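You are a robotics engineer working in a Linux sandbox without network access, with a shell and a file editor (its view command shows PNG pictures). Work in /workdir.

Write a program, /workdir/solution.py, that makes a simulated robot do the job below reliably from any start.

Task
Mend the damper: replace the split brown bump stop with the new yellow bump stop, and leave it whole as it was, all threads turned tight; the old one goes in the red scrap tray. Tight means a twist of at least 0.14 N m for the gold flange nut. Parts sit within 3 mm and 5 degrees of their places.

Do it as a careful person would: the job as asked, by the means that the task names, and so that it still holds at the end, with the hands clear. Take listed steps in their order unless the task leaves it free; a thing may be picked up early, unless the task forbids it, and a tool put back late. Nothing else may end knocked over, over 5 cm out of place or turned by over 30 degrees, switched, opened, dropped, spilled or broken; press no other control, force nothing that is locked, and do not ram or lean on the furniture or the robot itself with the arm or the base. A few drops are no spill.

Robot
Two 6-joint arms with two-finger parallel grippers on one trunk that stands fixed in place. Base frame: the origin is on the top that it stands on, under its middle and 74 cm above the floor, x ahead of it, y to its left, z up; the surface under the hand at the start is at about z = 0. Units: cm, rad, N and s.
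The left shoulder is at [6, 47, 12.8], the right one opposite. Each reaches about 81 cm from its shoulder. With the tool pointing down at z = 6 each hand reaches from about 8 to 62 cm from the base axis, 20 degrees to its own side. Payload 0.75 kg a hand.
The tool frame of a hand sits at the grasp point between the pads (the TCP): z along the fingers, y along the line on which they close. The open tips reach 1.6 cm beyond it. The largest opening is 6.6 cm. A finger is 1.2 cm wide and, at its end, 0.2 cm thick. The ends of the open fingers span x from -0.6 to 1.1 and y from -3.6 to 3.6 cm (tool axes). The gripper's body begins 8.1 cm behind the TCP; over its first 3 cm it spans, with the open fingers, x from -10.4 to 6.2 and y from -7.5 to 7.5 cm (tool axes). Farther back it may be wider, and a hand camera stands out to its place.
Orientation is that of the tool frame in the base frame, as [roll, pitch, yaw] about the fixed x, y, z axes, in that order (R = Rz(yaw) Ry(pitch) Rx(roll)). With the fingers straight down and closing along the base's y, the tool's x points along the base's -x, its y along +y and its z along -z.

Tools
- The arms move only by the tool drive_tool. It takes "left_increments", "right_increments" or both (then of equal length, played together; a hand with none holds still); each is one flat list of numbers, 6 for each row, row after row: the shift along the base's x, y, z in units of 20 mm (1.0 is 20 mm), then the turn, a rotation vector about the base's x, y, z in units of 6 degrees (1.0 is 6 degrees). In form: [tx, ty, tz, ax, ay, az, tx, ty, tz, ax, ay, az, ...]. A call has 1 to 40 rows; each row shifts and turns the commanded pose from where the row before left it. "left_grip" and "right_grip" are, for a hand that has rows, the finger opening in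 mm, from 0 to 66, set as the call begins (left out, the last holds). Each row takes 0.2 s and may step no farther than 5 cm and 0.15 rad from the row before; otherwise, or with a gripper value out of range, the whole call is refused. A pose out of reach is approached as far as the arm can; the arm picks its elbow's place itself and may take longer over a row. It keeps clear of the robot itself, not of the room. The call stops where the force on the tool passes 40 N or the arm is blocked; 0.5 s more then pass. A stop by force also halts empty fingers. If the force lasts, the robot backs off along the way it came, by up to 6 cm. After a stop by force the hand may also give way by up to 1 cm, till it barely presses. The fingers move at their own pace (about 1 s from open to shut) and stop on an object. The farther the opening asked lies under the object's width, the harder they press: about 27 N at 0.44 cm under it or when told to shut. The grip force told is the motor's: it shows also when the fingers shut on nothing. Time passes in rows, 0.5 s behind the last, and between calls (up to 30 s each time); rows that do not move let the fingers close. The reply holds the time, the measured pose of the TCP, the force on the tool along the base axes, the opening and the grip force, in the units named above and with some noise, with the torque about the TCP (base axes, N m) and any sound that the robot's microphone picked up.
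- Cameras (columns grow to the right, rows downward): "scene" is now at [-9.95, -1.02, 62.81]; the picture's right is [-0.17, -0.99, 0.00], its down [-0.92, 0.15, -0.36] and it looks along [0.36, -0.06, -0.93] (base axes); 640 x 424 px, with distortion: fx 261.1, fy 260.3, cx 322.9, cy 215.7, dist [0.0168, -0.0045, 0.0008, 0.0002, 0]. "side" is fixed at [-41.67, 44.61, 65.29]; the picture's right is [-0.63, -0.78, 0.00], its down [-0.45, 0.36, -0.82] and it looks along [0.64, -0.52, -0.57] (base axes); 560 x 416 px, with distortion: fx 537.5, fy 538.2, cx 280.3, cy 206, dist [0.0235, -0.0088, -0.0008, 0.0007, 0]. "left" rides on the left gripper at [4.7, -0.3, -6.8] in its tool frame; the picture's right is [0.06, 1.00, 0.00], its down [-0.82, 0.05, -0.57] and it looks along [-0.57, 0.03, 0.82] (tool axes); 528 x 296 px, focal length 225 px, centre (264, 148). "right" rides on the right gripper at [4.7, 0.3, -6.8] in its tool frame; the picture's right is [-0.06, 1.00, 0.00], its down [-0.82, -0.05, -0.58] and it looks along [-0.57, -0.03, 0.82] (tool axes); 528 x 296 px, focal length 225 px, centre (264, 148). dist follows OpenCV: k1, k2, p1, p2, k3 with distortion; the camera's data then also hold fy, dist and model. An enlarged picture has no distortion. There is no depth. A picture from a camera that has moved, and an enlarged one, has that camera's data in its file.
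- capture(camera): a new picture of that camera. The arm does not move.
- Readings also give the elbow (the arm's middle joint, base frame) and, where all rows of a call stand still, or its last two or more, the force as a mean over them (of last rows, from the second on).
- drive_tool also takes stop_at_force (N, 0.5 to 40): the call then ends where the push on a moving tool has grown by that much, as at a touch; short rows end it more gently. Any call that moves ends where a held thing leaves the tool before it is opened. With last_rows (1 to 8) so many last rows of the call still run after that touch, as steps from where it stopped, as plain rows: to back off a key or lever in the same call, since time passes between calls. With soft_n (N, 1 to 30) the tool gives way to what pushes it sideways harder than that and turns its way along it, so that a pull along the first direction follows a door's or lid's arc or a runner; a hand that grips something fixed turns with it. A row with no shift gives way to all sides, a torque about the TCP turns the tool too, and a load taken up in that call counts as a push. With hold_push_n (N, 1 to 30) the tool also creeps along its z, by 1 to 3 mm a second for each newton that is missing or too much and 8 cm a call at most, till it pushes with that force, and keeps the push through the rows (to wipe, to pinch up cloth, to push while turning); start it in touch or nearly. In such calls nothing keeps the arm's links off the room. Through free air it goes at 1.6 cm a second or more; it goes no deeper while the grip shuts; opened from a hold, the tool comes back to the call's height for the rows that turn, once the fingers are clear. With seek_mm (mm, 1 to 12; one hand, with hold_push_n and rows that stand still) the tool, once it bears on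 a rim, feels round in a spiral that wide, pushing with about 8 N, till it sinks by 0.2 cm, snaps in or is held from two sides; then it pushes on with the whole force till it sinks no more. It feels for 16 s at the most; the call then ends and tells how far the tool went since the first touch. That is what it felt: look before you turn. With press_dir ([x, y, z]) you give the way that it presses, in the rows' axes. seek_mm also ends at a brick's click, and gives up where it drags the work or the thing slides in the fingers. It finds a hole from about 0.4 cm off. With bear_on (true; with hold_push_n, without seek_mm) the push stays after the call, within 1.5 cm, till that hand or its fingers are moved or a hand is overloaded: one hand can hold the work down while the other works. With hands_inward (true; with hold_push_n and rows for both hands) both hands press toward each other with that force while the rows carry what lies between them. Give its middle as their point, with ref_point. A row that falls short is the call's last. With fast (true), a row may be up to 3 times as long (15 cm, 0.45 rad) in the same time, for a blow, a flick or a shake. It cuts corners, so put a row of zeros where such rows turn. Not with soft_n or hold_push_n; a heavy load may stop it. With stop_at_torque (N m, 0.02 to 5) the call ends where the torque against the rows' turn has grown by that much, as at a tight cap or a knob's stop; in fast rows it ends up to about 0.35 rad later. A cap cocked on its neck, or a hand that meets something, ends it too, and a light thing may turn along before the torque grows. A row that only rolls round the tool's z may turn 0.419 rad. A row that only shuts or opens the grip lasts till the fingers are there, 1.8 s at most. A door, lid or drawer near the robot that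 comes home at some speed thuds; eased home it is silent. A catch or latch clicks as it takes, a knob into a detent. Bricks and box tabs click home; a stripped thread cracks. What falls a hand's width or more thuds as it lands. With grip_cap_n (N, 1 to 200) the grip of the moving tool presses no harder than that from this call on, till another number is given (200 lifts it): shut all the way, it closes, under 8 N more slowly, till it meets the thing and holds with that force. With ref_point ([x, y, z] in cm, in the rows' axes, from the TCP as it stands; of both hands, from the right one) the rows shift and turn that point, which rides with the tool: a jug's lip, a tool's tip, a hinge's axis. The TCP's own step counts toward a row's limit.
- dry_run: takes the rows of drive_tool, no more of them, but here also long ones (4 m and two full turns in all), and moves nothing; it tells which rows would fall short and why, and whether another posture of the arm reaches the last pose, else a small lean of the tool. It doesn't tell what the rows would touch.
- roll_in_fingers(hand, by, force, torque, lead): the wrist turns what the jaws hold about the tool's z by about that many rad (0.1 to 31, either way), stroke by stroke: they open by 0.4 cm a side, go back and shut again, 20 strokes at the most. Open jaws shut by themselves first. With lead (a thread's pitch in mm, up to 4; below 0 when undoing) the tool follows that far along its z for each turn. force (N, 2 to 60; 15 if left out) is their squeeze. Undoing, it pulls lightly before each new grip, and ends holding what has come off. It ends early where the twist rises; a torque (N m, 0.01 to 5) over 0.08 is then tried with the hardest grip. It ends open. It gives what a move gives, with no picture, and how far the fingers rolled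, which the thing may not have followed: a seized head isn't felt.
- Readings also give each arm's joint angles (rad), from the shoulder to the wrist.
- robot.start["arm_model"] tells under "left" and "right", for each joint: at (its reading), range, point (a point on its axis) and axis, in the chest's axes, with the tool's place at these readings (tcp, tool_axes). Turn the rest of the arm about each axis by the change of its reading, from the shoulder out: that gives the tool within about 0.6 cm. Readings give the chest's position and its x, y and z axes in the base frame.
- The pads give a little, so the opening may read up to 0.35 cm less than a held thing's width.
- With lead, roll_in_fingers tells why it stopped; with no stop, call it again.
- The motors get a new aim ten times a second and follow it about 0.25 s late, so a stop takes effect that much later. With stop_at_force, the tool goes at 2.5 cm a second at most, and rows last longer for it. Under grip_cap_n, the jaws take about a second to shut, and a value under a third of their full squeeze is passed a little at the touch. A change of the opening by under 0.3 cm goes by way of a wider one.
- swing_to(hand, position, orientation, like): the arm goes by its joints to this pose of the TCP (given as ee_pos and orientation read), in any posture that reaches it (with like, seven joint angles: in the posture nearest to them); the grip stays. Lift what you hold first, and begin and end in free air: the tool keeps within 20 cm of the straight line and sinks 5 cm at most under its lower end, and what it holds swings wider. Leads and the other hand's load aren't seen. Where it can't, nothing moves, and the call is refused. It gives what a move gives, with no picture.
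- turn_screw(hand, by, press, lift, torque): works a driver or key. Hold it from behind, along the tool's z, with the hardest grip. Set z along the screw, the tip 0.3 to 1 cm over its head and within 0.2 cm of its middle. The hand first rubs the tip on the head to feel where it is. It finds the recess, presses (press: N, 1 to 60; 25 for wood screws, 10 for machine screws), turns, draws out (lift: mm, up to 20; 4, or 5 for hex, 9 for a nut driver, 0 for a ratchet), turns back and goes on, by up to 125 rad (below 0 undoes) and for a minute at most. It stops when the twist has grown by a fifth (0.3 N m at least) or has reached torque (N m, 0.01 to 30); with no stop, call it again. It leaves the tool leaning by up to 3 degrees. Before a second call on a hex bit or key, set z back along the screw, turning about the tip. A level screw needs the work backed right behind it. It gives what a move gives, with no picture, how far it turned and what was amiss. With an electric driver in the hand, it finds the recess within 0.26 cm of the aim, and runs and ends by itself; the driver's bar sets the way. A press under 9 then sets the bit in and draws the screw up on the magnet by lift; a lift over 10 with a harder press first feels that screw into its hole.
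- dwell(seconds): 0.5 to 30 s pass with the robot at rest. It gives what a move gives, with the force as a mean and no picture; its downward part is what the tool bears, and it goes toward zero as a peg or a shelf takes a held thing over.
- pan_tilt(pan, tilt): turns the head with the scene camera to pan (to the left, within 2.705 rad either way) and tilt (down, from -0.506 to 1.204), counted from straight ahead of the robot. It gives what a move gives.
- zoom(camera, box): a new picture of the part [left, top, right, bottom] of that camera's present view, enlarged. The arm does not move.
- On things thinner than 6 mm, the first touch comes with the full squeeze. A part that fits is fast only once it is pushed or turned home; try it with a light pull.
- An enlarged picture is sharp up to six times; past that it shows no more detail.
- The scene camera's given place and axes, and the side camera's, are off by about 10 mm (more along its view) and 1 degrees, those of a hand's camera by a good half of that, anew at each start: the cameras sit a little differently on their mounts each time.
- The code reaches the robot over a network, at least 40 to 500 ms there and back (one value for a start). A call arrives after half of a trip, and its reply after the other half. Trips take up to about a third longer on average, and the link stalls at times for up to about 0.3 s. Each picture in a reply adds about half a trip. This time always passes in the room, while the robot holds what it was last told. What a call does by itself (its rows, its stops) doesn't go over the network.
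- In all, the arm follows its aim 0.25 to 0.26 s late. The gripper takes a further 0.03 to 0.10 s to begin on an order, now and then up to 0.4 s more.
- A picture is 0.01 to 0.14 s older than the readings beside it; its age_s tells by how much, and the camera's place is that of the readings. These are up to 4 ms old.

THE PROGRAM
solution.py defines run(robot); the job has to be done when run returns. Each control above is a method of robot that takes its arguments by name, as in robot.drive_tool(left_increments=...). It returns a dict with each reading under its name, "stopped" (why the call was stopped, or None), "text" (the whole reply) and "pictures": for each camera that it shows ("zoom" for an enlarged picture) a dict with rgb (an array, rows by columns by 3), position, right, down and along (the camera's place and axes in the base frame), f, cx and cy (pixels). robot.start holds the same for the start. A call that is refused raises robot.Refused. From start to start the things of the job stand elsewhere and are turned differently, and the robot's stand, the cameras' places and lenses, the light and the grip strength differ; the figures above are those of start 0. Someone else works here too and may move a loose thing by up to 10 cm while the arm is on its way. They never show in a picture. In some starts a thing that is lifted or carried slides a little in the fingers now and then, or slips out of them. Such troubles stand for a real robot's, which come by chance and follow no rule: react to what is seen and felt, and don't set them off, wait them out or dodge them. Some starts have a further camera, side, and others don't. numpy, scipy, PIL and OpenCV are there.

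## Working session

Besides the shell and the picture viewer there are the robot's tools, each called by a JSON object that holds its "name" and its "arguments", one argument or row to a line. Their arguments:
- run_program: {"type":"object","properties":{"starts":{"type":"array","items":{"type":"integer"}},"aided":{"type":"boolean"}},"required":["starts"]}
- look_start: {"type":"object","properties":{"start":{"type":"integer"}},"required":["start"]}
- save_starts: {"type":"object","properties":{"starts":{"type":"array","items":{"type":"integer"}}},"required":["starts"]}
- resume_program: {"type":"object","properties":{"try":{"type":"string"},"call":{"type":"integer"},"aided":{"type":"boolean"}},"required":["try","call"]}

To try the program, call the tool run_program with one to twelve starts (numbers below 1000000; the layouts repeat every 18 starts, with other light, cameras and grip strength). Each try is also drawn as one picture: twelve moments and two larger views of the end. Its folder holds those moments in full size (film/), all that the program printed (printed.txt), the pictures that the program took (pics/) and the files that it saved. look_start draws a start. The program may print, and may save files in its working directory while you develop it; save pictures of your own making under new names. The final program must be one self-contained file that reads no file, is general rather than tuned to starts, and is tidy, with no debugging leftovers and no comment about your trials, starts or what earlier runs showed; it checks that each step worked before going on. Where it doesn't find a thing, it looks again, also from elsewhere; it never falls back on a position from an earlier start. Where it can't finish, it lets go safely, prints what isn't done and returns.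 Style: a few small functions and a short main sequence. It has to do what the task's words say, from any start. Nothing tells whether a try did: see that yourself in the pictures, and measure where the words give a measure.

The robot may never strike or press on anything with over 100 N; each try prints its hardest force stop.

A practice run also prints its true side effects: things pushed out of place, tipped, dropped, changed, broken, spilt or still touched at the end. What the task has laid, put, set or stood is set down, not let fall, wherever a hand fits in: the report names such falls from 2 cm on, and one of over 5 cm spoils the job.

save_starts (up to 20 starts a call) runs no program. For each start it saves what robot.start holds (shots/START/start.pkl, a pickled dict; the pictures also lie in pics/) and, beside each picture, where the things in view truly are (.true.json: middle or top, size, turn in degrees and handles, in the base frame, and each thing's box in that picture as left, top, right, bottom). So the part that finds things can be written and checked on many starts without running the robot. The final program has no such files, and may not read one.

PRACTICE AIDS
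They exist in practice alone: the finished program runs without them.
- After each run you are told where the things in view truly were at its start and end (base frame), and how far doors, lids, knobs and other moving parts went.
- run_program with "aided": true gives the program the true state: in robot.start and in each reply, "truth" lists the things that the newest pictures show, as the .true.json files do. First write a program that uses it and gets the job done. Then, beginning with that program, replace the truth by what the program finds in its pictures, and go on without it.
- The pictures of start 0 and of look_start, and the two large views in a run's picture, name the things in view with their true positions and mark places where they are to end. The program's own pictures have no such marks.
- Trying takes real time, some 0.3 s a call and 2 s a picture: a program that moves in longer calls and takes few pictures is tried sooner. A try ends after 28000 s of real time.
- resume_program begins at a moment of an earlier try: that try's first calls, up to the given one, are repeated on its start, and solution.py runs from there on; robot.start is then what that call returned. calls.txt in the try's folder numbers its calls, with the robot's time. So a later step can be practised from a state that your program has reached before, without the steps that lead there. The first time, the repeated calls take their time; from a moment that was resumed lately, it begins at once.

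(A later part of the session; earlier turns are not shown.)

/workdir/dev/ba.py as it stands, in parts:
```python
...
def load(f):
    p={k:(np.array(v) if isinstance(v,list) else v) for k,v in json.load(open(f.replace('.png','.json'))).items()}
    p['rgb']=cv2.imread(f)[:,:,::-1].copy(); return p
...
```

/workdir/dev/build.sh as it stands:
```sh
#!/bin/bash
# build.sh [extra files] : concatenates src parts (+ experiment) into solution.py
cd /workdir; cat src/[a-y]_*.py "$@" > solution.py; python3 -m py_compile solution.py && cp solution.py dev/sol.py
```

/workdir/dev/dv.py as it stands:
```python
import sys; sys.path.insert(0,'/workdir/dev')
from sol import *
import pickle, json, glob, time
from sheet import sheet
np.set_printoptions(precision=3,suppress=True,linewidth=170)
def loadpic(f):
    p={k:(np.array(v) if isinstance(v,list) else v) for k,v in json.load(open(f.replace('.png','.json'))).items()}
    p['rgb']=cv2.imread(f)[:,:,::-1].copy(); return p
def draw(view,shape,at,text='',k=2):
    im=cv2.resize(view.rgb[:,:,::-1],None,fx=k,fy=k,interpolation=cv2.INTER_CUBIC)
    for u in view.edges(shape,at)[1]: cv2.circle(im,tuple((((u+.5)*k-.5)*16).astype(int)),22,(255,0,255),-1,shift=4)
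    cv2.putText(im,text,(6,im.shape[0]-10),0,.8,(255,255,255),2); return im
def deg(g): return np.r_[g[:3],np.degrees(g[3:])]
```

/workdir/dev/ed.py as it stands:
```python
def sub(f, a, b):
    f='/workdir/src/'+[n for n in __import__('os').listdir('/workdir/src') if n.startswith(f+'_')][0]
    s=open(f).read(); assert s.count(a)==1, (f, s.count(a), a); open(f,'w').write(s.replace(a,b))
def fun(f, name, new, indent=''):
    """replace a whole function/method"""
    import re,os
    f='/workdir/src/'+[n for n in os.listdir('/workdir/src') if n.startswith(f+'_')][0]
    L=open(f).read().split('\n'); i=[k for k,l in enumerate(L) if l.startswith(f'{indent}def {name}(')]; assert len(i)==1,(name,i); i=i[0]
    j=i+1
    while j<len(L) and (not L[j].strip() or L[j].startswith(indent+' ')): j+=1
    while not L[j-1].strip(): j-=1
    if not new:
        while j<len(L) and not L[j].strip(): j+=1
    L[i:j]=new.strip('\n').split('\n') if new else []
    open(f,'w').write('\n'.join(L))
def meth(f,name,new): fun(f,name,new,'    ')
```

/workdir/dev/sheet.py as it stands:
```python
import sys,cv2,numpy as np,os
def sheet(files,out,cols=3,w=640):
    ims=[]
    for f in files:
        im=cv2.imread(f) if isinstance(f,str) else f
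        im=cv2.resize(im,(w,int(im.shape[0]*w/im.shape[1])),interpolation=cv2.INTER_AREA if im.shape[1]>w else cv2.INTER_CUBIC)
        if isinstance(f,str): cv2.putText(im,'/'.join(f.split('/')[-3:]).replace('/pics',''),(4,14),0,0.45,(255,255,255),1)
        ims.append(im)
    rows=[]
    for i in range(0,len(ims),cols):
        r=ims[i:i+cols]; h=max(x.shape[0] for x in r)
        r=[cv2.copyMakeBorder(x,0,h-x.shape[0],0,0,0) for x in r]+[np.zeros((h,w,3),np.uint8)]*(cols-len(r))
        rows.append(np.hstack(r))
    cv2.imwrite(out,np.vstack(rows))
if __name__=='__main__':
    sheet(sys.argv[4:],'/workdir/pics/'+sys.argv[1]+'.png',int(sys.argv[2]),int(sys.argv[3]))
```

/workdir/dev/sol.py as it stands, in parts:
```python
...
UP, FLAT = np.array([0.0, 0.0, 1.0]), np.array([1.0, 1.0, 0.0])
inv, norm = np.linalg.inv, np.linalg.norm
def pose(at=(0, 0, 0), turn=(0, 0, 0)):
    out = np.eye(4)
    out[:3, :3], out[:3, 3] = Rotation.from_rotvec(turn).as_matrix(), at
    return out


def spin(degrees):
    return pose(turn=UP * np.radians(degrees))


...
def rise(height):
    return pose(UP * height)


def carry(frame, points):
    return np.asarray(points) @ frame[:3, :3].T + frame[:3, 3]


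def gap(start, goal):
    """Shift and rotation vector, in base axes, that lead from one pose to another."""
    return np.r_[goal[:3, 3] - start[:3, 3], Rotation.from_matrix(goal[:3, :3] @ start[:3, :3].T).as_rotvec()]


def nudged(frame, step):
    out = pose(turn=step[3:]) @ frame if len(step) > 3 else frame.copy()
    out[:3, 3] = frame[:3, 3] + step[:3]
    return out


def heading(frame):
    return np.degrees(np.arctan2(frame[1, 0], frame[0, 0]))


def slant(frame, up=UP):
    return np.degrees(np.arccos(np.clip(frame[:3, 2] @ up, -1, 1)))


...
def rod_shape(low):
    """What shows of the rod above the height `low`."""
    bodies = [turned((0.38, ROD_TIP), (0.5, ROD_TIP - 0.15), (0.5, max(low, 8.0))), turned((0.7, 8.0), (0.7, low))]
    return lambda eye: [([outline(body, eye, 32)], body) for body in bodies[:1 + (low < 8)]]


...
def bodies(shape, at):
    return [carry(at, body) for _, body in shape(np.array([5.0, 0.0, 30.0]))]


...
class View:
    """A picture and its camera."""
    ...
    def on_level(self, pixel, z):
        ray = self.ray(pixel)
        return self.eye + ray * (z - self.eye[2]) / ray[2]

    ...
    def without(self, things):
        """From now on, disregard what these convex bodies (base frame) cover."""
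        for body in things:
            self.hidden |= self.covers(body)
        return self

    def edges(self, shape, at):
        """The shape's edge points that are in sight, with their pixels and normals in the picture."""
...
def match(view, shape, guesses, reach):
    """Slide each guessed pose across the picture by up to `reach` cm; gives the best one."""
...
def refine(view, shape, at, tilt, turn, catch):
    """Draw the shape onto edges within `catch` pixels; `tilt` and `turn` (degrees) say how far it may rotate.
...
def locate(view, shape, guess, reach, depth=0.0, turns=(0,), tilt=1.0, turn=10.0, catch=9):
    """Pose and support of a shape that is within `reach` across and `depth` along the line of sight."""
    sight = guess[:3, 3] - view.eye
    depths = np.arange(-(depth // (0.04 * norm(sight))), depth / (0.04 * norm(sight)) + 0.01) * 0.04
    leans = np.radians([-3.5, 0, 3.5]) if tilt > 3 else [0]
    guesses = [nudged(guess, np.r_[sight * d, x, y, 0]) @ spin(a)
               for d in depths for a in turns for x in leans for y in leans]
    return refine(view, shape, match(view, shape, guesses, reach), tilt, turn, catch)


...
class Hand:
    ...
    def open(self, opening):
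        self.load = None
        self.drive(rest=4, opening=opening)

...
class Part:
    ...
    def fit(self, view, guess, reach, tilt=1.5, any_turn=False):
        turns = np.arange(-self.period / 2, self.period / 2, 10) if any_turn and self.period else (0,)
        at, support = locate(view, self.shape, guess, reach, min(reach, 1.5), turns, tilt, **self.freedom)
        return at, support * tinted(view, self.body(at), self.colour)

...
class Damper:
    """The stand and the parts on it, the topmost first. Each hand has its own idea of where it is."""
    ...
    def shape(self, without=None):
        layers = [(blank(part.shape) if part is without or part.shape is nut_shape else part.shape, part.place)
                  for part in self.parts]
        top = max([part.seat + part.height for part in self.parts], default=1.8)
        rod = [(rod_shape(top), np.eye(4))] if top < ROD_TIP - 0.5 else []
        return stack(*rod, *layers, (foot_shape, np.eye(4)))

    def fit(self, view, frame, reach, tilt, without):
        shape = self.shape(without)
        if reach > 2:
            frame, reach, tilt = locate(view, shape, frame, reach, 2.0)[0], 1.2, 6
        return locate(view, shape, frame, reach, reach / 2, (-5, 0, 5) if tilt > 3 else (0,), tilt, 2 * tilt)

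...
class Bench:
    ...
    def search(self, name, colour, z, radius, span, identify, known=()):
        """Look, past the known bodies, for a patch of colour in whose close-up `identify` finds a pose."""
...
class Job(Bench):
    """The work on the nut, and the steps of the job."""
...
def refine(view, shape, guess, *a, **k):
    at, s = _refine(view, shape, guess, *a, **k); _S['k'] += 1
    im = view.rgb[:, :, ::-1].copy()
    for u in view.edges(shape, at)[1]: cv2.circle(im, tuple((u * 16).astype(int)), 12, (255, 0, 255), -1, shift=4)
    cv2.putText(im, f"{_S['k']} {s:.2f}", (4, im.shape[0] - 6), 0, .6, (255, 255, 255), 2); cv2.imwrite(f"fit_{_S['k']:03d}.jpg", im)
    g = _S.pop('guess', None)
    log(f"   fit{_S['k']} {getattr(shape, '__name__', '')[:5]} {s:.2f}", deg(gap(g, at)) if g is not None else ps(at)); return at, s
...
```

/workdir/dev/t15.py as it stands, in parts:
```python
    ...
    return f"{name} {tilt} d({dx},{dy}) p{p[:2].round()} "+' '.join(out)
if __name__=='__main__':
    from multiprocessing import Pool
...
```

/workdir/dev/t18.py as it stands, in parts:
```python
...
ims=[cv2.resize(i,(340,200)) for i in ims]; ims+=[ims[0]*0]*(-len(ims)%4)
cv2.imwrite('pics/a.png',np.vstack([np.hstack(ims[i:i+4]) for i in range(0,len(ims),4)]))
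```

```bash
cd /workdir && dev/build.sh && cat > dev/t19.py <<'EOF'
# dataset of on-rod inspections
from dv import *
import re,os
S=[]
for run in sorted(glob.glob('runs/02[79]_start*')):
    L=open(run+'/trace.txt').read().split('\n'); pics=sorted(glob.glob(run+'/pics/*_zoom.png'))
    small=None
    for i,l in enumerate(L):
        m=re.search(r'(inspect|recheck) right (yellow stop|mount)',l)
        if not m: continue
        f=[x for x in L[:i] if ' fit' in x][-1]; k=int(re.search(r'fit(\d+)',f).group(1))
        im=cv2.imread(f'{run}/fit_{k:03d}.jpg')
        if small is None: small={p:cv2.resize(cv2.imread(p),(66,37),interpolation=cv2.INTER_AREA).astype(int) for p in pics}
        s=cv2.resize(im,(66,37),interpolation=cv2.INTER_AREA).astype(int)
        p=min(small,key=lambda p:np.abs(small[p]-s).mean())
        S.append(dict(run=run,kind=m.group(1),part=m.group(2),pic=p,line=l,fit=f))
pickle.dump(S,open('dev/rodset.pkl','wb')); print(len(S))
for o in S:
    if o['part']!='mount' : print(o['pic'],o['kind'],o['fit'][-52:])
EOF
python3 dev/t19.py; ls runs/029_start35 | grep -v fit_
```

```text
125
runs/027_start18/pics/276_zoom.png inspect t81 stop_ 0.85 [-0.02 -0.04  0.26 -0.01 -0.02 -0.  ]
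runs/027_start19/pics/297_zoom.png inspect t89 stop_ 0.80 [-0.03  0.04  0.29  0.   -0.03 -0.  ]
runs/027_start20/pics/249_zoom.png inspect t71 stop_ 0.87 [ 0.01 -0.03 -0.    0.   -0.03  0.  ]
runs/027_start20/pics/249_zoom.png recheck t71 stop_ 0.87 [ 0.01 -0.03 -0.    0.   -0.03  0.  ]
runs/027_start21/pics/271_zoom.png recheck t74 stop_ 0.14 [ 1.33  1.74 -0.86  0.33 -0.88 -0.01]
runs/027_start21/pics/315_zoom.png inspect t92 stop_ 0.83 [-0.01 -0.04  0.25  0.01 -0.04 -0.  ]
runs/027_start22/pics/264_zoom.png inspect t72 stop_ 0.83 [-0.03  0.    0.27 -0.01 -0.03  0.  ]
runs/027_start23/pics/249_zoom.png inspect t73 stop_ 0.92 [-0.02  0.04  0.28 -0.   -0.03 -0.  ]
runs/027_start24/pics/248_zoom.png inspect t73 stop_ 0.88 [-0.08  0.01  0.27  0.01 -0.04 -0.  ]
runs/027_start25/pics/295_zoom.png inspect t82 stop_ 0.89 [-0.04  0.03  0.24 -0.01 -0.04 -0.  ]
runs/027_start26/pics/268_zoom.png inspect t81 stop_ 0.91 [-0.05 -0.02  0.34 -0.   -0.03 -0.  ]
runs/027_start27/pics/265_zoom.png inspect t77 stop_ 0.77 [-0.    0.02  0.24  0.   -0.03 -0.  ]
runs/027_start28/pics/254_zoom.png inspect t73 stop_ 0.80 [-0.02  0.01  0.19  0.01 -0.06 -0.  ]
runs/027_start29/pics/302_zoom.png inspect t82 stop_ 0.80 [ 0.01 -0.05  0.18  0.01 -0.06 -0.  ]
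runs/029_start30/pics/288_zoom.png inspect t74 stop_ 0.66 [-0.09  0.02  0.3  -0.01 -0.04 -0.  ]
runs/029_start31/pics/278_zoom.png inspect t76 stop_ 0.87 [ 0.01 -0.02  0.23  0.   -0.16 -0.01]
runs/029_start32/pics/320_zoom.png inspect t82 stop_ 0.88 [-0.03  0.    0.25 -0.02 -0.06 -0.  ]
runs/029_start33/pics/288_zoom.png inspect t76 stop_ 0.79 [-0.04  0.02  0.34 -0.01 -0.02 -0.  ]
runs/029_start34/pics/250_zoom.png inspect t70 stop_ 0.81 [ 0.01  0.03  0.24 -0.01 -0.05  0.  ]
runs/029_start35/pics/286_zoom.png inspect t78 stop_ 0.52 [-0.25 -0.02  0.44 -0.05  0.11 -0.  ]
runs/029_start35/pics/295_zoom.png recheck t85 stop_ 0.17 [-1.68  0.13  0.6   0.57 -0.61  0.04]
runs/029_start35/pics/344_zoom.png recheck 110 stop_ 0.29 [-1.48 -0.   -0.19 -0.22 -1.35  0.01]
runs/029_start35/pics/390_zoom.png recheck 132 stop_ 0.15 [-1.63  0.08  0.53  0.68 -0.17  0.04]
runs/029_start35/pics/436_zoom.png recheck 154 stop_ 0.27 [-1.68  0.01  0.73  0.26  0.29  0.01]
runs/029_start35/pics/481_zoom.png recheck 173 stop_ 0.20 [-1.73 -0.09  0.51  0.06 -0.31  0.01]
runs/029_start42/pics/285_zoom.png inspect t74 stop_ 0.90 [-0.01 -0.03  0.25 -0.02 -0.13 -0.  ]
runs/029_start43/pics/338_zoom.png inspect t87 stop_ 0.82 [-0.05  0.03  0.3  -0.01 -0.08 -0.  ]
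runs/029_start44/pics/280_zoom.png inspect t81 stop_ 0.78 [-0.07 -0.01  0.3   0.01 -0.03 -0.  ]
runs/029_start45/pics/291_zoom.png inspect t82 stop_ 0.84 [-0.01  0.02  0.26 -0.01 -0.02 -0.  ]
runs/029_start46/pics/304_zoom.png inspect t85 stop_ 0.75 [-0.03 -0.02  0.32 -0.01 -0.06  0.  ]
runs/029_start47/pics/405_zoom.png inspect 119 stop_ 0.81 [-0.03 -0.02  0.3  -0.01 -0.02 -0.  ]
calls.txt
film
film.png
pics
printed.txt
solution.py
trace.txt
```

```bash
cd /workdir && cat > dev/t20.py <<'EOF'
from dv import *
import re
class R: start=pickle.load(open(sorted(glob.glob('shots/*/start.pkl'))[0],'rb'))
J=Job(R)
LAY={}
def damper_xy(run):
    # from trace: right-hand frame guess = tool-centred; use first 'fit.. <lamb' search is unreliable, so use picture centre
    return None
def prep(o):
    v=View(loadpic(o['pic']))
    st=int(o['run'].split('start')[1])%18
    return v,st
TRUE={}
for s in range(18):
    f=glob.glob(f'shots/{s}/pics/*scene*.true.json')
    if f:
        t=json.load(open(f[0])); t=t if isinstance(t,list) else t.get('things',t)
        TRUE[s]=[x for x in t if 'nut' in x['name']]
def dots(view,shape,at,text,k=3,box=None):
    im=cv2.resize(view.rgb[:,:,::-1],None,fx=k,fy=k,interpolation=cv2.INTER_CUBIC)
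    tone=cv2.GaussianBlur(view.tone,(0,0),.9); points,uv,normals=view.edges(shape,at); radius=3
    offsets=np.arange(-radius-.75,radius+.8,.25)
    probes=(uv[:,None]+offsets[None,:,None]*normals[:,None]).astype(np.float32)
    profile=cv2.remap(tone,probes,None,cv2.INTER_CUBIC,borderMode=cv2.BORDER_REPLICATE)
    contrast,offsets=norm(profile[:,6:]-profile[:,:-6],axis=2),offsets[3:-3]
    peak=np.argmax(contrast*np.exp(-.7*(offsets/radius)**2),axis=1); st=contrast[np.arange(len(peak)),peak]
    for u,p,s in zip(uv,peak,st):
        c=(255,0,0) if s<=.025 else (0,0,255) if abs(offsets[p])>1.25 else (0,160,0)
        cv2.circle(im,tuple((((u+.5)*k-.5)*16).astype(int)),26,c,-1,shift=4)
    c=((uv.mean(0))*k).astype(int); h=270
    im=cv2.copyMakeBorder(im,h,h,h,h,0)[c[1]:c[1]+2*h,c[0]:c[0]+2*h].copy()
    cv2.putText(im,text,(6,im.shape[0]-10),0,.7,(255,255,255),2); return im
if __name__=='__main__':
    print({k:[x['centre'] for x in v] for k,v in TRUE.items()})
    S=[o for o in pickle.load(open('dev/rodset.pkl','rb')) if o['part']!='mount' and o['kind']=='inspect' and '029' in o['run']]
    ims=[]
    for o in S[:9]:
        v,st=prep(o); D=Damper([J.new]); J.new.place=rise(1.8)
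        g=pose(v.on_level(v.size/2,7)*FLAT)
        fr,s=D.fit(v,g,5,1.5,None); fr,s2=D.fit(v,fr,.8,1.5,J.new)
        at,s3=J.new.fit(v,fr@J.new.place,.6,.4)
        print(o['run'],s,s2,s3,deg(gap(fr@J.new.place,at)))
        ims.append(dots(v,stop_shape,fr@J.new.place if o is S[0] or 1 else at,f"{o['run'][-2:]} {s3:.2f}"))
    cv2.imwrite('pics/a.png',np.vstack([np.hstack(ims[i:i+3]) for i in (0,3)]))
EOF
OMP_NUM_THREADS=1 python3 dev/t20.py
```

```text
{0: [[18.0, 0.0, 10.9]], 1: [[18.0, -10.0, 10.9]], 2: [[18.0, -10.0, 10.9]], 3: [[23.0, -5.0, 10.9]], 4: [[18.0, -10.0, 10.9]], 5: [[23.0, -5.0, 10.9]], 6: [[23.0, -10.0, 10.9]], 7: [[18.0, -5.0, 10.9]], 8: [[23.0, -5.0, 10.9]], 9: [[18.0, -10.0, 10.9]], 10: [[23.0, -10.0, 10.9]], 11: [[23.0, 0.0, 10.9]], 12: [[23.0, -10.0, 10.9]], 13: [[18.0, -10.0, 10.9]], 14: [[13.0, -5.0, 10.9]], 15: [[18.0, 0.0, 10.9]], 16: [[23.0, -5.0, 10.9]], 17: [[18.0, -10.0, 10.9]]}
runs/029_start30 0.8363636363636363 0.8863636363636364 0.7443609022556391 [-0.059  0.012  0.264 -0.017 -0.059 -0.002]
runs/029_start31 0.895397489539749 0.9090909090909091 0.8940397350993378 [ 0.02  -0.021  0.206 -0.008 -0.166 -0.007]
runs/029_start32 0.8893617021276595 0.9015151515151515 0.896551724137931 [-0.028  0.007  0.249 -0.02  -0.057 -0.001]
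runs/029_start33 0.8506787330316742 0.9166666666666666 0.803030303030303 [-0.03   0.022  0.31  -0.012 -0.035 -0.001]
runs/029_start34 0.8571428571428571 0.9242424242424242 0.7985074626865671 [ 0.009  0.028  0.233 -0.011 -0.047  0.   ]
runs/029_start35 0.8913043478260869 0.9242424242424242 0.539568345323741 [-0.245 -0.027  0.436 -0.042  0.092 -0.003]
runs/029_start42 0.9117647058823529 0.9242424242424242 0.903448275862069 [-0.006 -0.027  0.246 -0.009 -0.131 -0.   ]
runs/029_start43 0.8488888888888889 0.8712121212121212 0.8074074074074075 [-0.046  0.023  0.286 -0.008 -0.083 -0.003]
runs/029_start44 0.8577981651376146 0.8712121212121212 0.8091603053435115 [-0.057  0.004  0.271 -0.002 -0.058 -0.002]
```

View /workdir/pics/a.png

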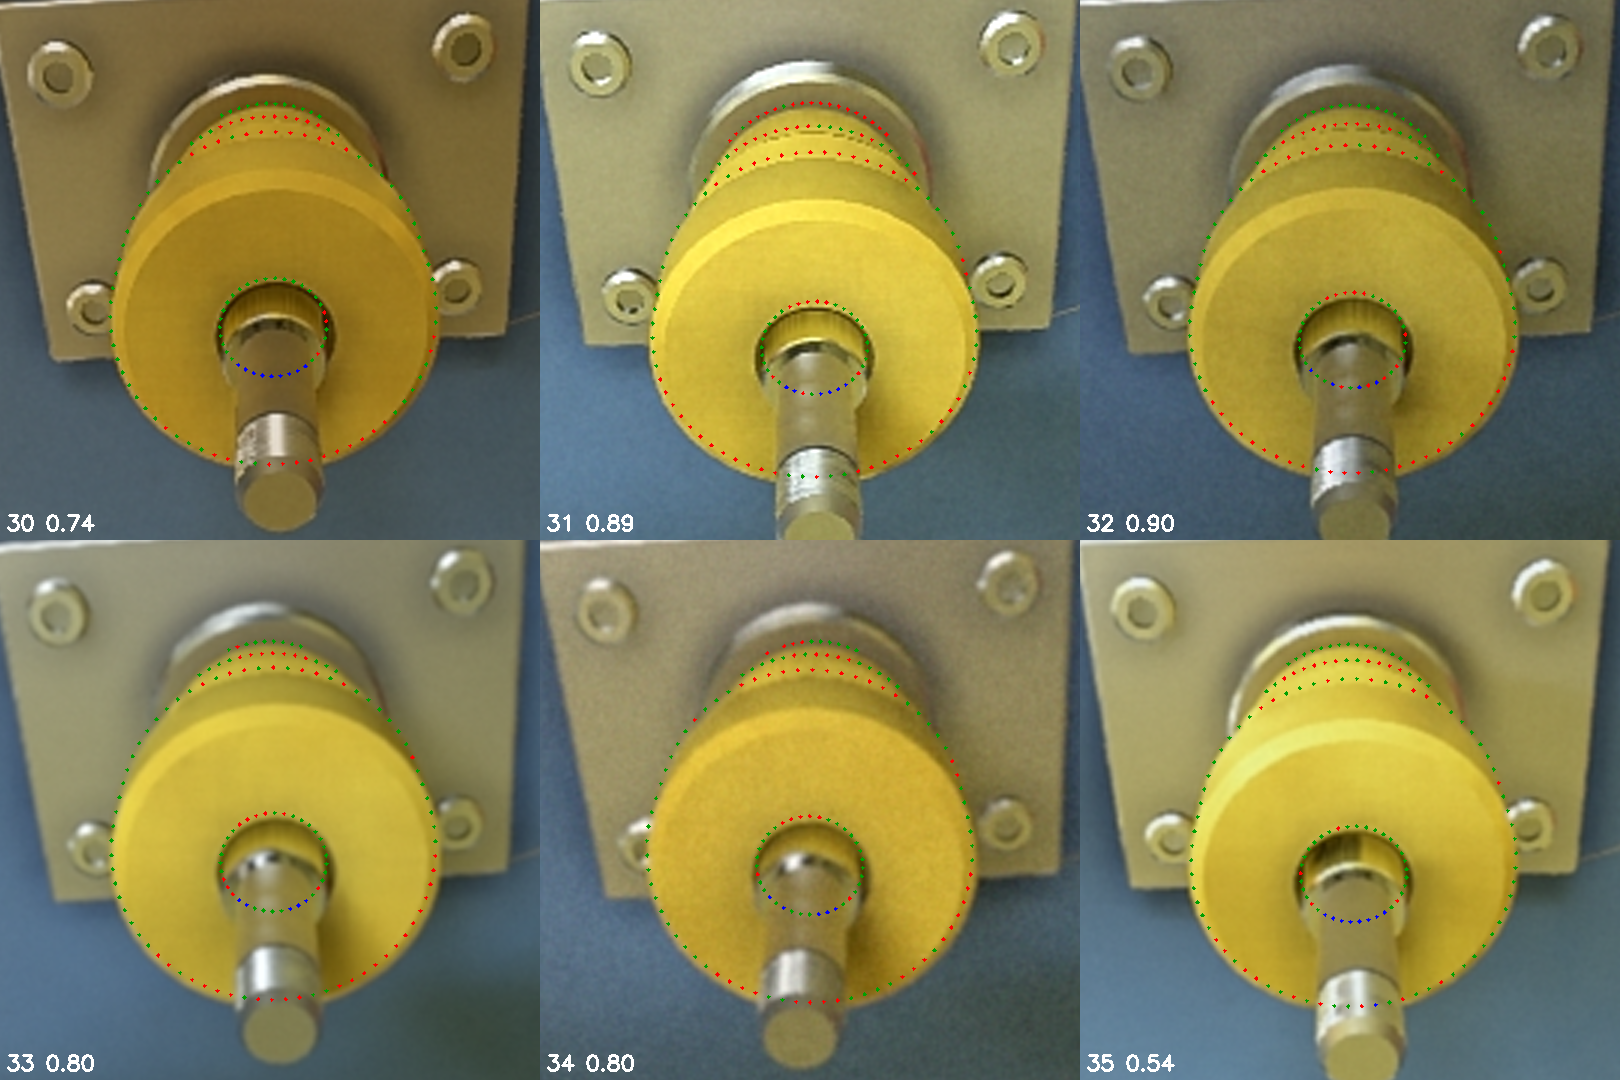

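```bash
cd /workdir && cat > dev/t21.py <<'EOF'
from t20 import *
S=[o for o in pickle.load(open('dev/rodset.pkl','rb')) if o['kind']=='inspect' or '029_start35' in o['run']]
def one(o):
    v,st=prep(o); part=J.new if o['part']!='mount' else J.mount
    has_nut = part is J.mount and not re.search(r'mount  8\.\d\d',o['line'])
    if part is J.mount: return None
    D=Damper([J.new]); J.new.place=rise(1.8)
    g=pose(v.on_level(v.size/2,7)*FLAT)
    fr,s=D.fit(v,g,5,1.5,None); fr,s2=D.fit(v,fr,.8,1.5,J.new)
    out=[]
    for mask,catch in ((0,9),(1,9),(1,4),(1,3)):
        if mask: v.without(bodies(rod_shape(7.3),fr))
        part.freedom['catch']=catch
        at,s3=part.fit(v,fr@part.place,.6,.4); out+=[s3,gap(fr@part.place,at)[2]]
    part.freedom['catch']=9
    return o['run'][-2:],o['kind'],np.round([s,s2],2),np.round(out,2)
from multiprocessing import Pool
for r in Pool(2).map(one,S):
    if r: print(*r)
EOF
OMP_NUM_THREADS=1 python3 dev/t21.py
```

```text
18 inspect [0.9  0.88] [0.84 0.28 0.97 0.25 0.98 0.25 0.98 0.25]
19 inspect [0.85 0.89] [0.76 0.28 0.84 0.23 0.84 0.23 0.88 0.23]
20 inspect [0.96 0.92] [0.87 0.22 0.97 0.2  0.97 0.21 0.97 0.2 ]
21 inspect [0.89 0.86] [0.84 0.25 0.99 0.25 1.   0.25 1.   0.24]
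22 inspect [0.91 0.9 ] [0.81 0.26 0.94 0.23 0.94 0.23 0.94 0.24]
23 inspect [0.91 0.88] [0.89 0.28 0.99 0.28 1.   0.27 1.   0.27]
24 inspect [0.91 0.88] [0.85 0.3  0.98 0.27 1.   0.27 1.   0.27]
25 inspect [0.92 0.89] [0.88 0.24 1.   0.24 1.   0.23 1.   0.23]
26 inspect [0.91 0.86] [0.89 0.33 1.   0.3  1.   0.3  1.   0.3 ]
27 inspect [0.65 0.89] [0.83 0.25 1.   0.24 1.   0.25 1.   0.24]
28 inspect [0.91 0.87] [0.8  0.2  1.   0.22 1.   0.22 1.   0.22]
29 inspect [0.93 0.87] [0.79 0.16 1.   0.16 1.   0.16 1.   0.15]
30 inspect [0.84 0.89] [0.74 0.26 0.61 0.29 0.81 0.24 0.81 0.24]
31 inspect [0.9  0.91] [0.89 0.21 0.94 0.21 0.95 0.21 0.94 0.21]
32 inspect [0.89 0.9 ] [0.9  0.25 0.94 0.25 0.94 0.25 0.94 0.25]
33 inspect [0.85 0.92] [0.8  0.31 0.87 0.3  0.84 0.32 0.85 0.32]
34 inspect [0.86 0.92] [0.8  0.23 0.88 0.23 0.87 0.23 0.88 0.23]
35 inspect [0.89 0.92] [0.54 0.44 0.51 0.55 0.9  0.18 0.9  0.18]
35 recheck [0.87 0.89] [0.66 0.47 0.7  0.48 0.69 0.46 0.7  0.47]
35 recheck [0.87 0.89] [0.71 0.29 0.63 0.48 0.73 0.45 0.84 0.25]
35 recheck [0.88 0.91] [0.72 0.28 0.69 0.43 0.74 0.36 0.74 0.36]
35 recheck [0.86 0.89] [0.78 0.29 0.65 0.49 0.86 0.24 0.86 0.24]
35 recheck [0.87 0.91] [0.72 0.34 0.6  0.46 0.83 0.26 0.81 0.24]
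42 inspect [0.91 0.92] [0.9  0.25 0.95 0.25 0.95 0.25 0.95 0.25]
43 inspect [0.85 0.87] [0.81 0.29 0.88 0.27 0.88 0.27 0.89 0.26]
44 inspect [0.86 0.87] [0.81 0.27 0.87 0.26 0.85 0.26 0.85 0.26]
45 inspect [0.88 0.93] [0.77 0.25 0.85 0.21 0.85 0.21 0.85 0.21]
46 inspect [0.87 0.88] [0.77 0.3  0.85 0.3  0.87 0.31 0.85 0.31]
47 inspect [0.85 0.89] [0.78 0.32 0.84 0.3  0.83 0.28 0.83 0.27]
```

```bash
cd /workdir && grep -B8 -A14 "inspect right mount  8.84" runs/029_start30/trace.txt | cut -c1-150; grep -B6 "inspect right mount  8.66" runs/029_start47/trace.txt | cut -c1-150; grep -B8 -A3 "TROUBLE in" runs/029_start45/trace.txt | cut -c1-150 | head -30;  python3 dev/sheet.py a 3 528 runs/029_start30/fit_089.jpg runs/029_start30/fit_090.jpg runs/029_start30/fit_092.jpg runs/029_start47/fit_134.jpg runs/029_start47/fit_135.jpg runs/029_start47/fit_137.jpg
```

```text
[280 455s]    press     1.73 z 10.71 [-1.6 -2.9 13.2] [ 0.05 -0.04  8.03  0.06 -0.4  -0.02]
[281 455s]    fit87 <lamb 0.94 [-0.07 -0.02 -0.03  0.   -0.04  0.09]
[282 458s]    press     0.0 z 10.71 [-1.  -4.   9.2] [ 0.08 -0.04  8.06  0.18  0.1   0.17]
[283 458s]    fit88 <lamb 0.98 [ 0.03  0.02 -0.01  0.01 -0.03 -0.06]
[288 465s]    fit89 <lamb 0.91 [0.01 0.01 0.17 0.41 0.24 0.04]
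[289 465s]    fit90 <lamb 0.77 [ 0.09 -0.   -0.12 -0.46 -2.79 -0.27]
[289 465s]    fit91 mount 0.97 [ 0.34 -0.07  0.1   0.27  1.98  0.23]
[289 465s]    fit92 mount 0.88 [ 0.39 -0.08  0.07  0.07  0.22  0.12]
[289 465s]    inspect right mount  8.84 0.3
[289 465s] TROUBLE in refit mount the mount is not in its place
[289 465s] > draw_back 
[298 482s]    fit93 mount 0.98 [ 0.33 -0.04  0.14  0.34  1.99  0.46]
[299 482s]    fit94 <lamb 0.90 [-0.07  0.04  0.04  0.54  2.57  0.21]
[300 482s]    fit95 <lamb 0.88 [-0.01  0.01  0.01 -0.18  0.31  0.05]
[300 482s]    fit96 mount 0.99 [-0.03 -0.04 -0.04  0.05 -0.02 -0.13]
[300 482s]    inspect right mount 8.03 0.3
[300 482s]    recheck right mount ['mount', 'yellow stop'] {}
[300 482s] > refit mount
[300 482s] > straighten mount
[300 482s] > screw_on nut
[300 482s] > fetch right nut
[300 482s]    choose_grasp right nut  [ 21.09 -25.55   2.14   1.58  -0.29 -29.77] 7
[300 482s]    choose_grasp left nut  [ 21.09 -24.74   1.87 -29.61 -30.76 -86.3 ] 2814
[394 533s]    press     0.01 z 10.89 [ 0.4 -1.9  7.9] [ 0.06 -0.04  8.1   0.01  0.11  0.12]
[395 533s]    fit133 <lamb 0.91 [-0.   -0.01  0.   -0.   -0.1  -0.05]
[400 539s]    fit134 <lamb 0.94 [-0.3  -0.   -0.01 -0.01  0.86  0.52]
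[401 539s]    fit135 <lamb 0.79 [ 0.08  0.04 -0.08 -0.33 -2.23 -0.31]
[401 539s]    fit136 mount 0.99 [ 0.29 -0.06  0.07  0.25  1.4   0.4 ]
[401 539s]    fit137 mount 0.98 [ 0.33 -0.06  0.03  0.07  0.2   0.28]
[401 539s]    inspect right mount  8.66 0.4
[0 0s] > look_around yellow stop
[3 5s]    fit1 <lamb 1.00 [-0.42 -0.18  0.5  -0.02 -0.01 -0.53]
[6 9s]    fit2 <lamb 0.99 [-0.51 -0.3   1.54 -0.29  0.    0.63]
[6 9s] > find_damper 
[8 9s]    fit3 <lamb 0.94 [ 1.86 -1.19 -0.52  0.51 -0.15  0.85]
[11 15s]    fit4 <lamb 0.40 [-1.49  0.59 -1.31  0.46 -0.02 -1.  ]
[11 15s]    fit5 <lamb 0.53 [-0.04  1.    0.11  6.83 -0.35 -0.22]
[11 15s]    fit6 mount 0.97 [-0.28 -0.35  1.52 -2.79  1.64 -1.45]
[11 15s] TROUBLE in find_damper  the right hand does not see the damper
[11 15s] TROUBLE in look_around yellow stop the right hand does not see the damper
[11 15s] > draw_back 
[16 25s] > look_around yellow stop
[18 27s]    fit7 <lamb 1.00 [-0.4  -0.22  0.52 -0.04 -0.03 -0.48]
```

View /workdir/pics/a.png

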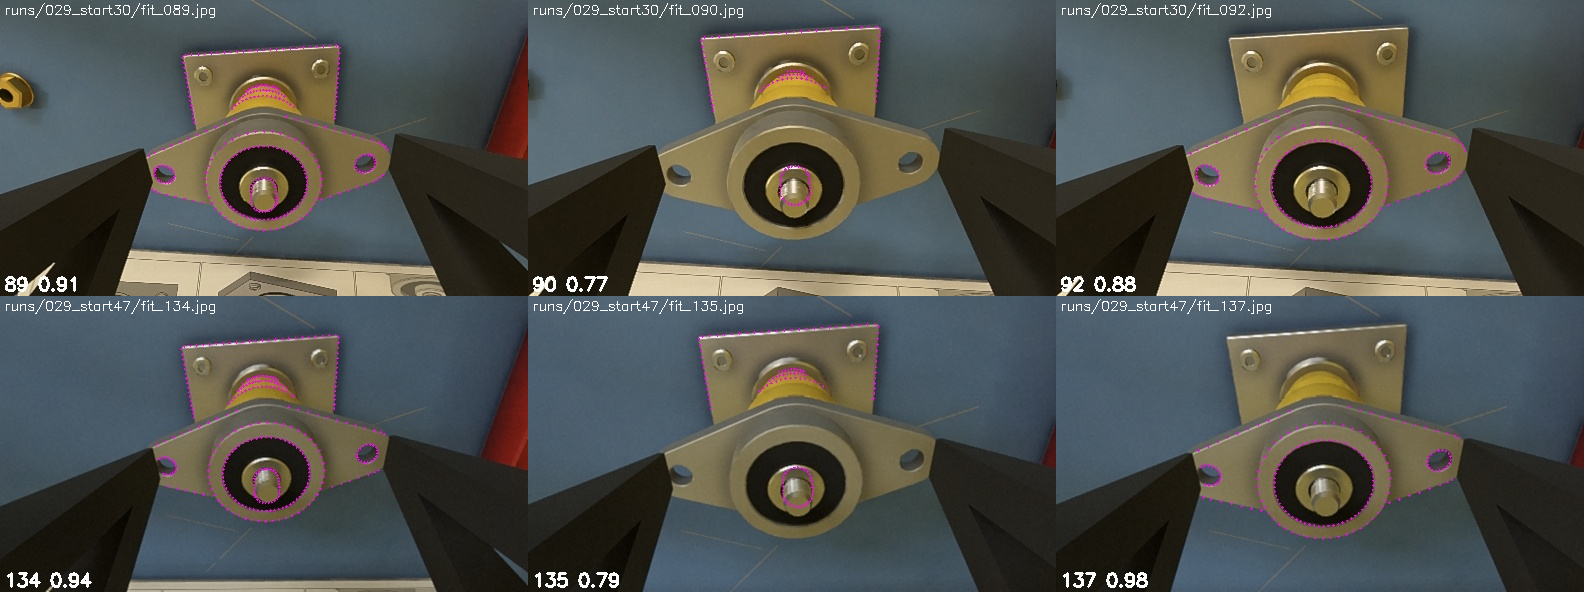

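```bash
cd /workdir && cat > /tmp/p.py <<'EOF'
import sys; sys.path.insert(0,'dev')
from ed import *
sub('c','''    return refine(view, shape, match(view, shape, guesses, reach), tilt, turn, catch)
''','''    start = match(view, shape, guesses, reach)
    return max((refine(view, shape, start, tilt, turn, each) for each in {3, catch}), key=lambda fit: fit[1])
''')
EOF
python3 /tmp/p.py; dev/build.sh; cat > dev/t22.py <<'EOF'
from t20 import *
import sol
S=[o for o in pickle.load(open('dev/rodset.pkl','rb')) if o['kind']=='inspect' and o['part']=='mount' and re.search(r'mount  8',o['line'])]
new=sol.locate
def oldloc(view, shape, guess, reach, depth=0.0, turns=(0,), tilt=1.0, turn=10.0, catch=9):
    sight = guess[:3, 3] - view.eye
    depths = np.arange(-(depth // (0.04 * norm(sight))), depth / (0.04 * norm(sight)) + 0.01) * 0.04
    leans = np.radians([-3.5, 0, 3.5]) if tilt > 3 else [0]
    guesses = [nudged(guess, np.r_[sight * d, x, y, 0]) @ spin(a) for d in depths for a in turns for x in leans for y in leans]
    return refine(view, shape, match(view, shape, guesses, reach), tilt, turn, catch)
def one(o):
    v,st=prep(o); part=J.mount
    nut=not re.search(r'mount  8\.\d\d',o['line'])
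    D=Damper([J.nut]*nut+[J.mount,J.new]); J.new.place=rise(1.8); J.mount.place=rise(8)
    g=pose(v.on_level(v.size/2,7)*FLAT)
    fr0,s=D.fit(v,g,5,1.5,None); fr0,s=D.fit(v,fr0,1.8,1.5,None)
    out=[]
    for loc in (oldloc,new):
        sol.locate=loc
        fr,s2=D.fit(v,fr0,.8,1.5,part)
        at,s3=part.fit(v,fr@part.place,.6,.4,True); at=inv(fr)@at
        eye, middle = carry(inv(fr), v.eye), part.middle(at)
        on_axis = eye - (middle - eye) * (eye[:2] @ (middle - eye)[:2]) / norm((middle - eye)[:2]) ** 2
        out+=[s2,s3,slant(inv(fr0)@fr),on_axis[2]-1.2,at[2,3],heading(at)]
    return o['run'][-2:],int(nut),round(s,2),np.round(out[:6],2),np.round(out[6:],2)
from multiprocessing import Pool
for r in Pool(2).map(one,S):
    if r: print(*r)
EOF
OMP_NUM_THREADS=1 python3 dev/t22.py;  python3 dev/sheet.py a 3 528 runs/029_start45/fit_003.jpg runs/029_start45/fit_004.jpg runs/029_start45/fit_005.jpg
```

```text
18 1 0.96 [0.89 0.98 1.91 7.44 8.12 0.4 ] [0.98 0.99 1.03 7.74 8.12 0.34]
19 1 0.96 [ 1.    0.98  0.49  8.23  8.07 -0.6 ] [ 1.    0.98  0.49  8.23  8.07 -0.6 ]
20 1 1.0 [ 0.98  1.    1.06  7.66  8.08 -0.36] [ 0.98  1.    1.06  7.66  8.08 -0.36]
21 1 0.96 [ 0.86  0.95  1.77  7.51  8.15 -0.49] [ 0.89  0.97  1.39  7.63  8.15 -0.52]
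22 1 0.96 [ 0.98  0.98  1.14  7.71  8.12 -0.52] [ 1.    0.98  1.03  7.74  8.11 -0.47]
23 1 0.96 [ 0.93  0.98  1.72  7.49  8.14 -0.67] [ 0.98  0.98  0.89  7.78  8.13 -0.71]
24 1 0.96 [ 1.    0.97  0.86  7.8   8.16 -0.35] [ 1.    0.97  0.86  7.8   8.16 -0.35]
25 1 0.96 [ 1.    0.98  1.31  7.57  8.12 -1.24] [ 1.    0.98  1.31  7.57  8.12 -1.24]
26 1 0.96 [ 1.    0.96  1.25  7.64  8.16 -0.18] [ 1.    0.96  1.25  7.64  8.16 -0.18]
27 1 0.98 [ 1.    0.98  0.02  8.2   8.07 -1.23] [ 1.    0.98  0.02  8.2   8.07 -1.23]
28 1 0.97 [ 1.    0.98  0.    8.22  8.13 -0.97] [ 1.    0.98  0.    8.22  8.13 -0.97]
29 1 0.44 [  0.45   0.38   0.01   4.85   8.07 -58.09] [  0.48   0.44   0.01   7.71   7.92 -50.94]
29 1 0.39 [  0.51   0.29   0.28   7.53   8.21 -76.09] [  0.51   0.31   0.28   7.51   7.82 -80.36]
29 1 0.4 [  0.33   0.44   0.05   7.58   7.13 -63.4 ] [  0.35   0.42   0.1    7.75   7.53 -62.77]
29 1 0.38 [  0.53   0.37   0.07   7.41   7.   -70.86] [  0.53   0.4    0.07   7.42   7.06 -71.08]
29 1 0.4 [  0.36   0.4    0.2    7.92   7.84 -68.24] [  0.36   0.4    0.2    7.92   7.84 -68.24]
29 1 0.37 [  0.41   0.3    0.17   9.33   7.84 -89.19] [  0.5    0.31   0.19   9.37   8.24 -90.17]
30 0 0.91 [0.75 0.89 2.31 8.68 8.03 0.34] [0.89 0.93 0.25 8.02 8.07 0.32]
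30 1 0.66 [  0.85   0.58   2.16   8.72   8.04 -72.51] [  0.85   0.64   2.16   8.73   8.03 -68.66]
31 0 0.89 [0.91 0.88 0.47 8.   8.16 0.08] [0.94 0.88 0.48 8.   8.16 0.  ]
31 1 0.79 [ 0.92  0.72  0.73  7.95  8.13 -0.46] [ 0.93  0.73  0.74  7.95  8.13 -0.44]
32 0 0.92 [ 0.95  0.89  0.06  8.05  8.09 -0.52] [ 0.95  0.89  0.16  8.04  8.11 -0.47]
32 1 0.8 [ 0.91  0.66  0.22  8.11  8.1  -1.43] [ 0.91  0.67  0.22  8.11  8.1  -1.43]
33 0 0.94 [ 0.92  0.96  0.21  8.03  8.1  -0.43] [ 0.92  0.96  0.21  8.03  8.1  -0.43]
33 1 0.75 [ 0.93  0.59  0.25  8.1   8.11 -1.  ] [ 0.95  0.6   0.26  8.09  8.12 -1.  ]
34 0 0.94 [0.9  0.96 0.19 8.04 8.11 0.39] [0.95 0.96 0.22 8.04 8.12 0.37]
34 1 0.81 [0.81 0.76 1.85 8.59 8.03 1.03] [0.95 0.75 0.33 8.03 8.13 0.79]
42 0 0.93 [0.94 0.93 0.45 8.03 8.18 0.06] [0.95 0.94 0.46 8.03 8.18 0.06]
42 1 0.74 [ 0.84  0.63  0.07  8.11  8.19 -0.06] [ 0.84  0.67  0.07  8.11  8.18 -0.5 ]
43 0 0.94 [ 0.88  0.94  0.27  8.01  8.1  -0.52] [ 0.91  0.94  0.36  8.    8.11 -0.51]
43 1 0.69 [ 0.85  0.62  1.62  8.56  8.11 53.19] [ 0.9   0.63  0.2   8.05  8.14 50.96]
44 0 0.91 [ 0.92  0.89  0.07  8.09  8.1  -0.08] [ 0.92  0.89  0.04  8.09  8.11 -0.07]
44 1 0.72 [  0.87   0.65   2.34   8.78   7.98 -61.95] [  0.92   0.68   0.25   8.18   8.15 -61.42]
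45 0 0.95 [0.9  0.99 0.19 8.01 8.06 0.88] [0.9  0.99 0.19 8.01 8.06 0.88]
45 1 0.83 [0.88 0.73 1.94 8.56 8.03 0.16] [0.88 0.73 1.94 8.56 8.03 0.16]
46 0 0.91 [0.93 0.88 0.29 8.01 8.12 0.15] [0.93 0.88 0.29 8.01 8.12 0.15]
46 1 0.8 [ 0.85  0.75  1.98  8.69  8.11 -0.62] [ 0.9   0.75  0.21  8.07  8.15 -0.57]
47 0 0.91 [0.9  0.92 0.2  8.06 8.08 0.44] [0.9  0.92 0.2  8.06 8.08 0.44]
47 1 0.77 [0.8  0.69 2.2  8.68 8.09 0.08] [ 0.9   0.69  0.22  8.13  8.15 -0.06]
```

View /workdir/pics/a.png

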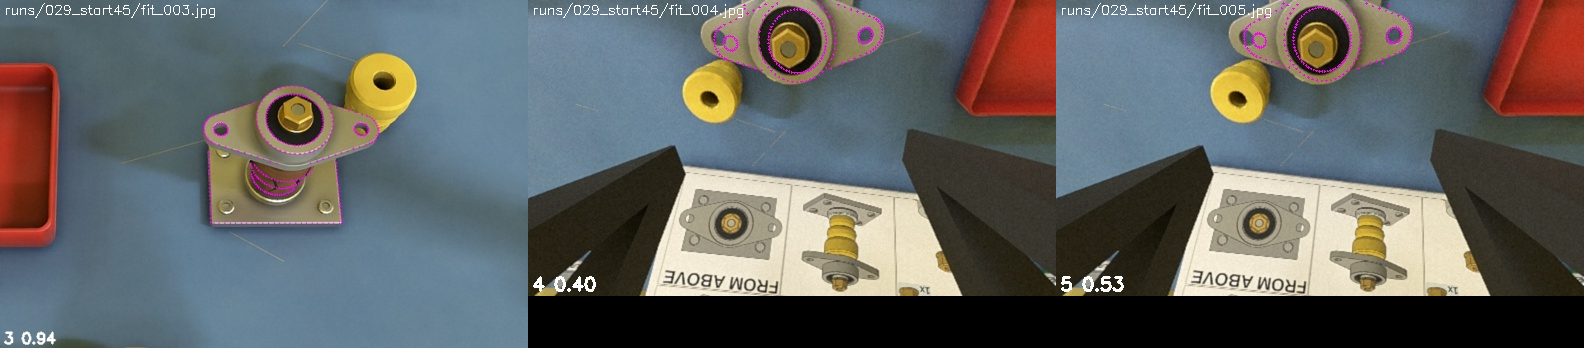

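```bash
cd /workdir && python3 - <<'EOF'
import glob,re
for run in sorted(glob.glob('runs/02[3-9]_start*')):
    try: L=open(run+'/trace.txt').read().split('\n')
    except: continue
    for i,l in enumerate(L):
        m=re.search(r'recheck right (.*?) (\[.*?\])',l)
        if not m: continue
        j=i-1
        while j>0 and 'draw_back' not in L[j]: j-=1
        fits=[]
        for k in range(j,i):
            f=re.search(r'fit\d+ (nut_s|stop_|mount) (\S+) \[(.*?)\]',L[k])
            if f and 'NOT TINTED' not in L[k+1]:
                v=[float(x) for x in f.group(3).split()]
                if len(v)==6: fits.append((float(f.group(2)),round((v[0]**2+v[1]**2)**.5,1),v[2]))
        print(run[5:],m.group(1),'ON' if m.group(1) in m.group(2) else 'off',sorted(fits)[::-1][:2])
EOF
```

```text
023_start12 mount off [(0.4, 1.0, 1.05), (0.39, 1.0, -0.42)]
023_start14 mount off [(0.43, 1.0, -0.54), (0.4, 1.0, 0.94)]
024_start4 yellow stop off [(0.6, 1.9, -1.46), (0.55, 0.7, 0.38)]
024_start4 yellow stop off [(0.58, 1.8, -1.41), (0.56, 0.7, 0.38)]
024_start4 yellow stop off [(0.55, 0.7, 0.44), (0.48, 1.5, 0.7)]
024_start4 yellow stop off [(0.58, 1.9, -1.44), (0.57, 0.7, 0.36)]
024_start4 yellow stop off [(0.45, 1.4, 0.89), (0.43, 1.4, -0.62)]
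024_start4 yellow stop off [(0.55, 0.7, 0.39), (0.46, 1.5, 0.66)]
024_start4 yellow stop off [(0.63, 0.8, 0.33), (0.56, 0.8, 1.87)]
024_start4 yellow stop off [(0.58, 1.8, -1.36), (0.5, 1.5, -0.8)]
024_start4 yellow stop off [(0.56, 0.8, 1.95), (0.48, 1.6, -0.86)]
024_start4 yellow stop off [(0.61, 1.8, -1.29), (0.5, 0.7, 0.45)]
024_start4 yellow stop off [(0.57, 0.8, 0.38), (0.51, 0.8, 1.93)]
024_start4 yellow stop off [(0.57, 1.9, -1.54), (0.55, 0.7, 0.41)]
024_start7 yellow stop off [(0.63, 1.5, -1.27), (0.44, 1.1, -0.55)]
024_start7 yellow stop off [(0.66, 1.5, -1.23), (0.42, 1.1, -0.54)]
024_start7 yellow stop off [(0.45, 1.1, 0.93), (0.45, 1.1, -0.52)]
026_start12 nut off [(0.46, 0.3, -0.98)]
026_start12 nut off [(0.48, 0.3, -1.03)]
026_start12 nut off [(0.44, 0.4, -1.39)]
026_start12 nut off [(0.46, 0.4, -1.29)]
026_start14 mount off [(0.44, 0.9, 1.04), (0.37, 0.9, -1.85)]
026_start14 mount off [(0.43, 0.9, 1.02), (0.43, 0.8, -1.98)]
026_start14 mount off [(0.37, 0.9, -0.41), (0.36, 0.9, -1.92)]
026_start14 nut off [(0.45, 0.6, -1.14)]
026_start14 nut off [(0.45, 0.8, -2.44)]
026_start14 nut off [(0.47, 0.7, -4.91)]
026_start14 nut off [(0.46, 0.7, -1.24)]
026_start14 nut off [(0.53, 0.7, -1.46)]
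026_start14 nut off [(0.47, 0.8, -2.61)]
027_start19 nut ON [(0.83, 0.0, -0.12), (0.82, 0.2, 0.99)]
027_start19 nut off [(0.48, 0.7, -1.59)]
027_start20 yellow stop ON [(0.89, 0.2, 0.22), (0.87, 0.0, -0.0)]
027_start20 nut off [(0.55, 0.3, -1.39)]
027_start21 yellow stop off []
027_start26 mount off [(0.42, 1.1, -0.41), (0.42, 1.0, 1.02)]
027_start26 mount off [(0.42, 1.0, -0.48), (0.42, 1.0, -1.99)]
027_start26 nut off [(0.67, 0.0, -0.08), (0.62, 0.1, 0.3)]
027_start27 nut ON [(0.84, 0.3, 0.39), (0.84, 0.0, -0.02)]
027_start27 nut ON [(0.83, 0.3, 0.38), (0.82, 0.0, 0.01)]
027_start27 nut ON [(0.84, 0.0, -0.0), (0.83, 0.3, 0.39)]
027_start27 nut ON [(0.85, 0.0, 0.04), (0.82, 0.3, 0.34)]
027_start27 nut ON [(0.85, 0.0, 0.07), (0.84, 0.3, 0.33)]
027_start29 nut ON [(0.86, 0.2, 0.49), (0.83, 0.1, -0.08)]
027_start29 nut ON [(0.83, 0.3, 0.4), (0.82, 0.1, 0.06)]
027_start29 nut ON [(0.85, 0.3, 0.6), (0.84, 0.1, -0.03)]
027_start29 nut ON [(0.87, 0.3, 0.68), (0.86, 0.1, 0.02)]
027_start29 nut ON [(0.84, 0.1, -0.03), (0.83, 0.3, 0.85)]
029_start30 mount ON [(0.99, 0.1, -0.04), (0.98, 0.3, 0.14)]
029_start32 nut off []
029_start32 nut off []
029_start35 yellow stop off [(0.61, 0.4, -3.49), (0.6, 0.7, 1.0)]
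029_start35 yellow stop off [(0.61, 0.6, -0.5), (0.6, 0.7, 1.0)]
029_start35 yellow stop off [(0.63, 0.7, 0.94), (0.63, 0.6, -0.55)]
029_start35 yellow stop off [(0.66, 0.7, 0.99), (0.64, 0.6, -0.52)]
029_start35 yellow stop off [(0.63, 0.4, -3.49), (0.62, 0.6, -0.51)]
029_start43 nut off [(0.54, 1.2, 1.57)]
029_start43 nut off [(0.55, 1.2, 1.54)]
029_start46 mount ON [(1.0, 0.5, -0.15), (1.0, 0.0, 0.28)]
029_start47 nut off [(0.53, 1.5, 1.65)]
029_start47 mount ON [(0.99, 0.2, 0.02), (0.99, 0.1, 0.06)]
```

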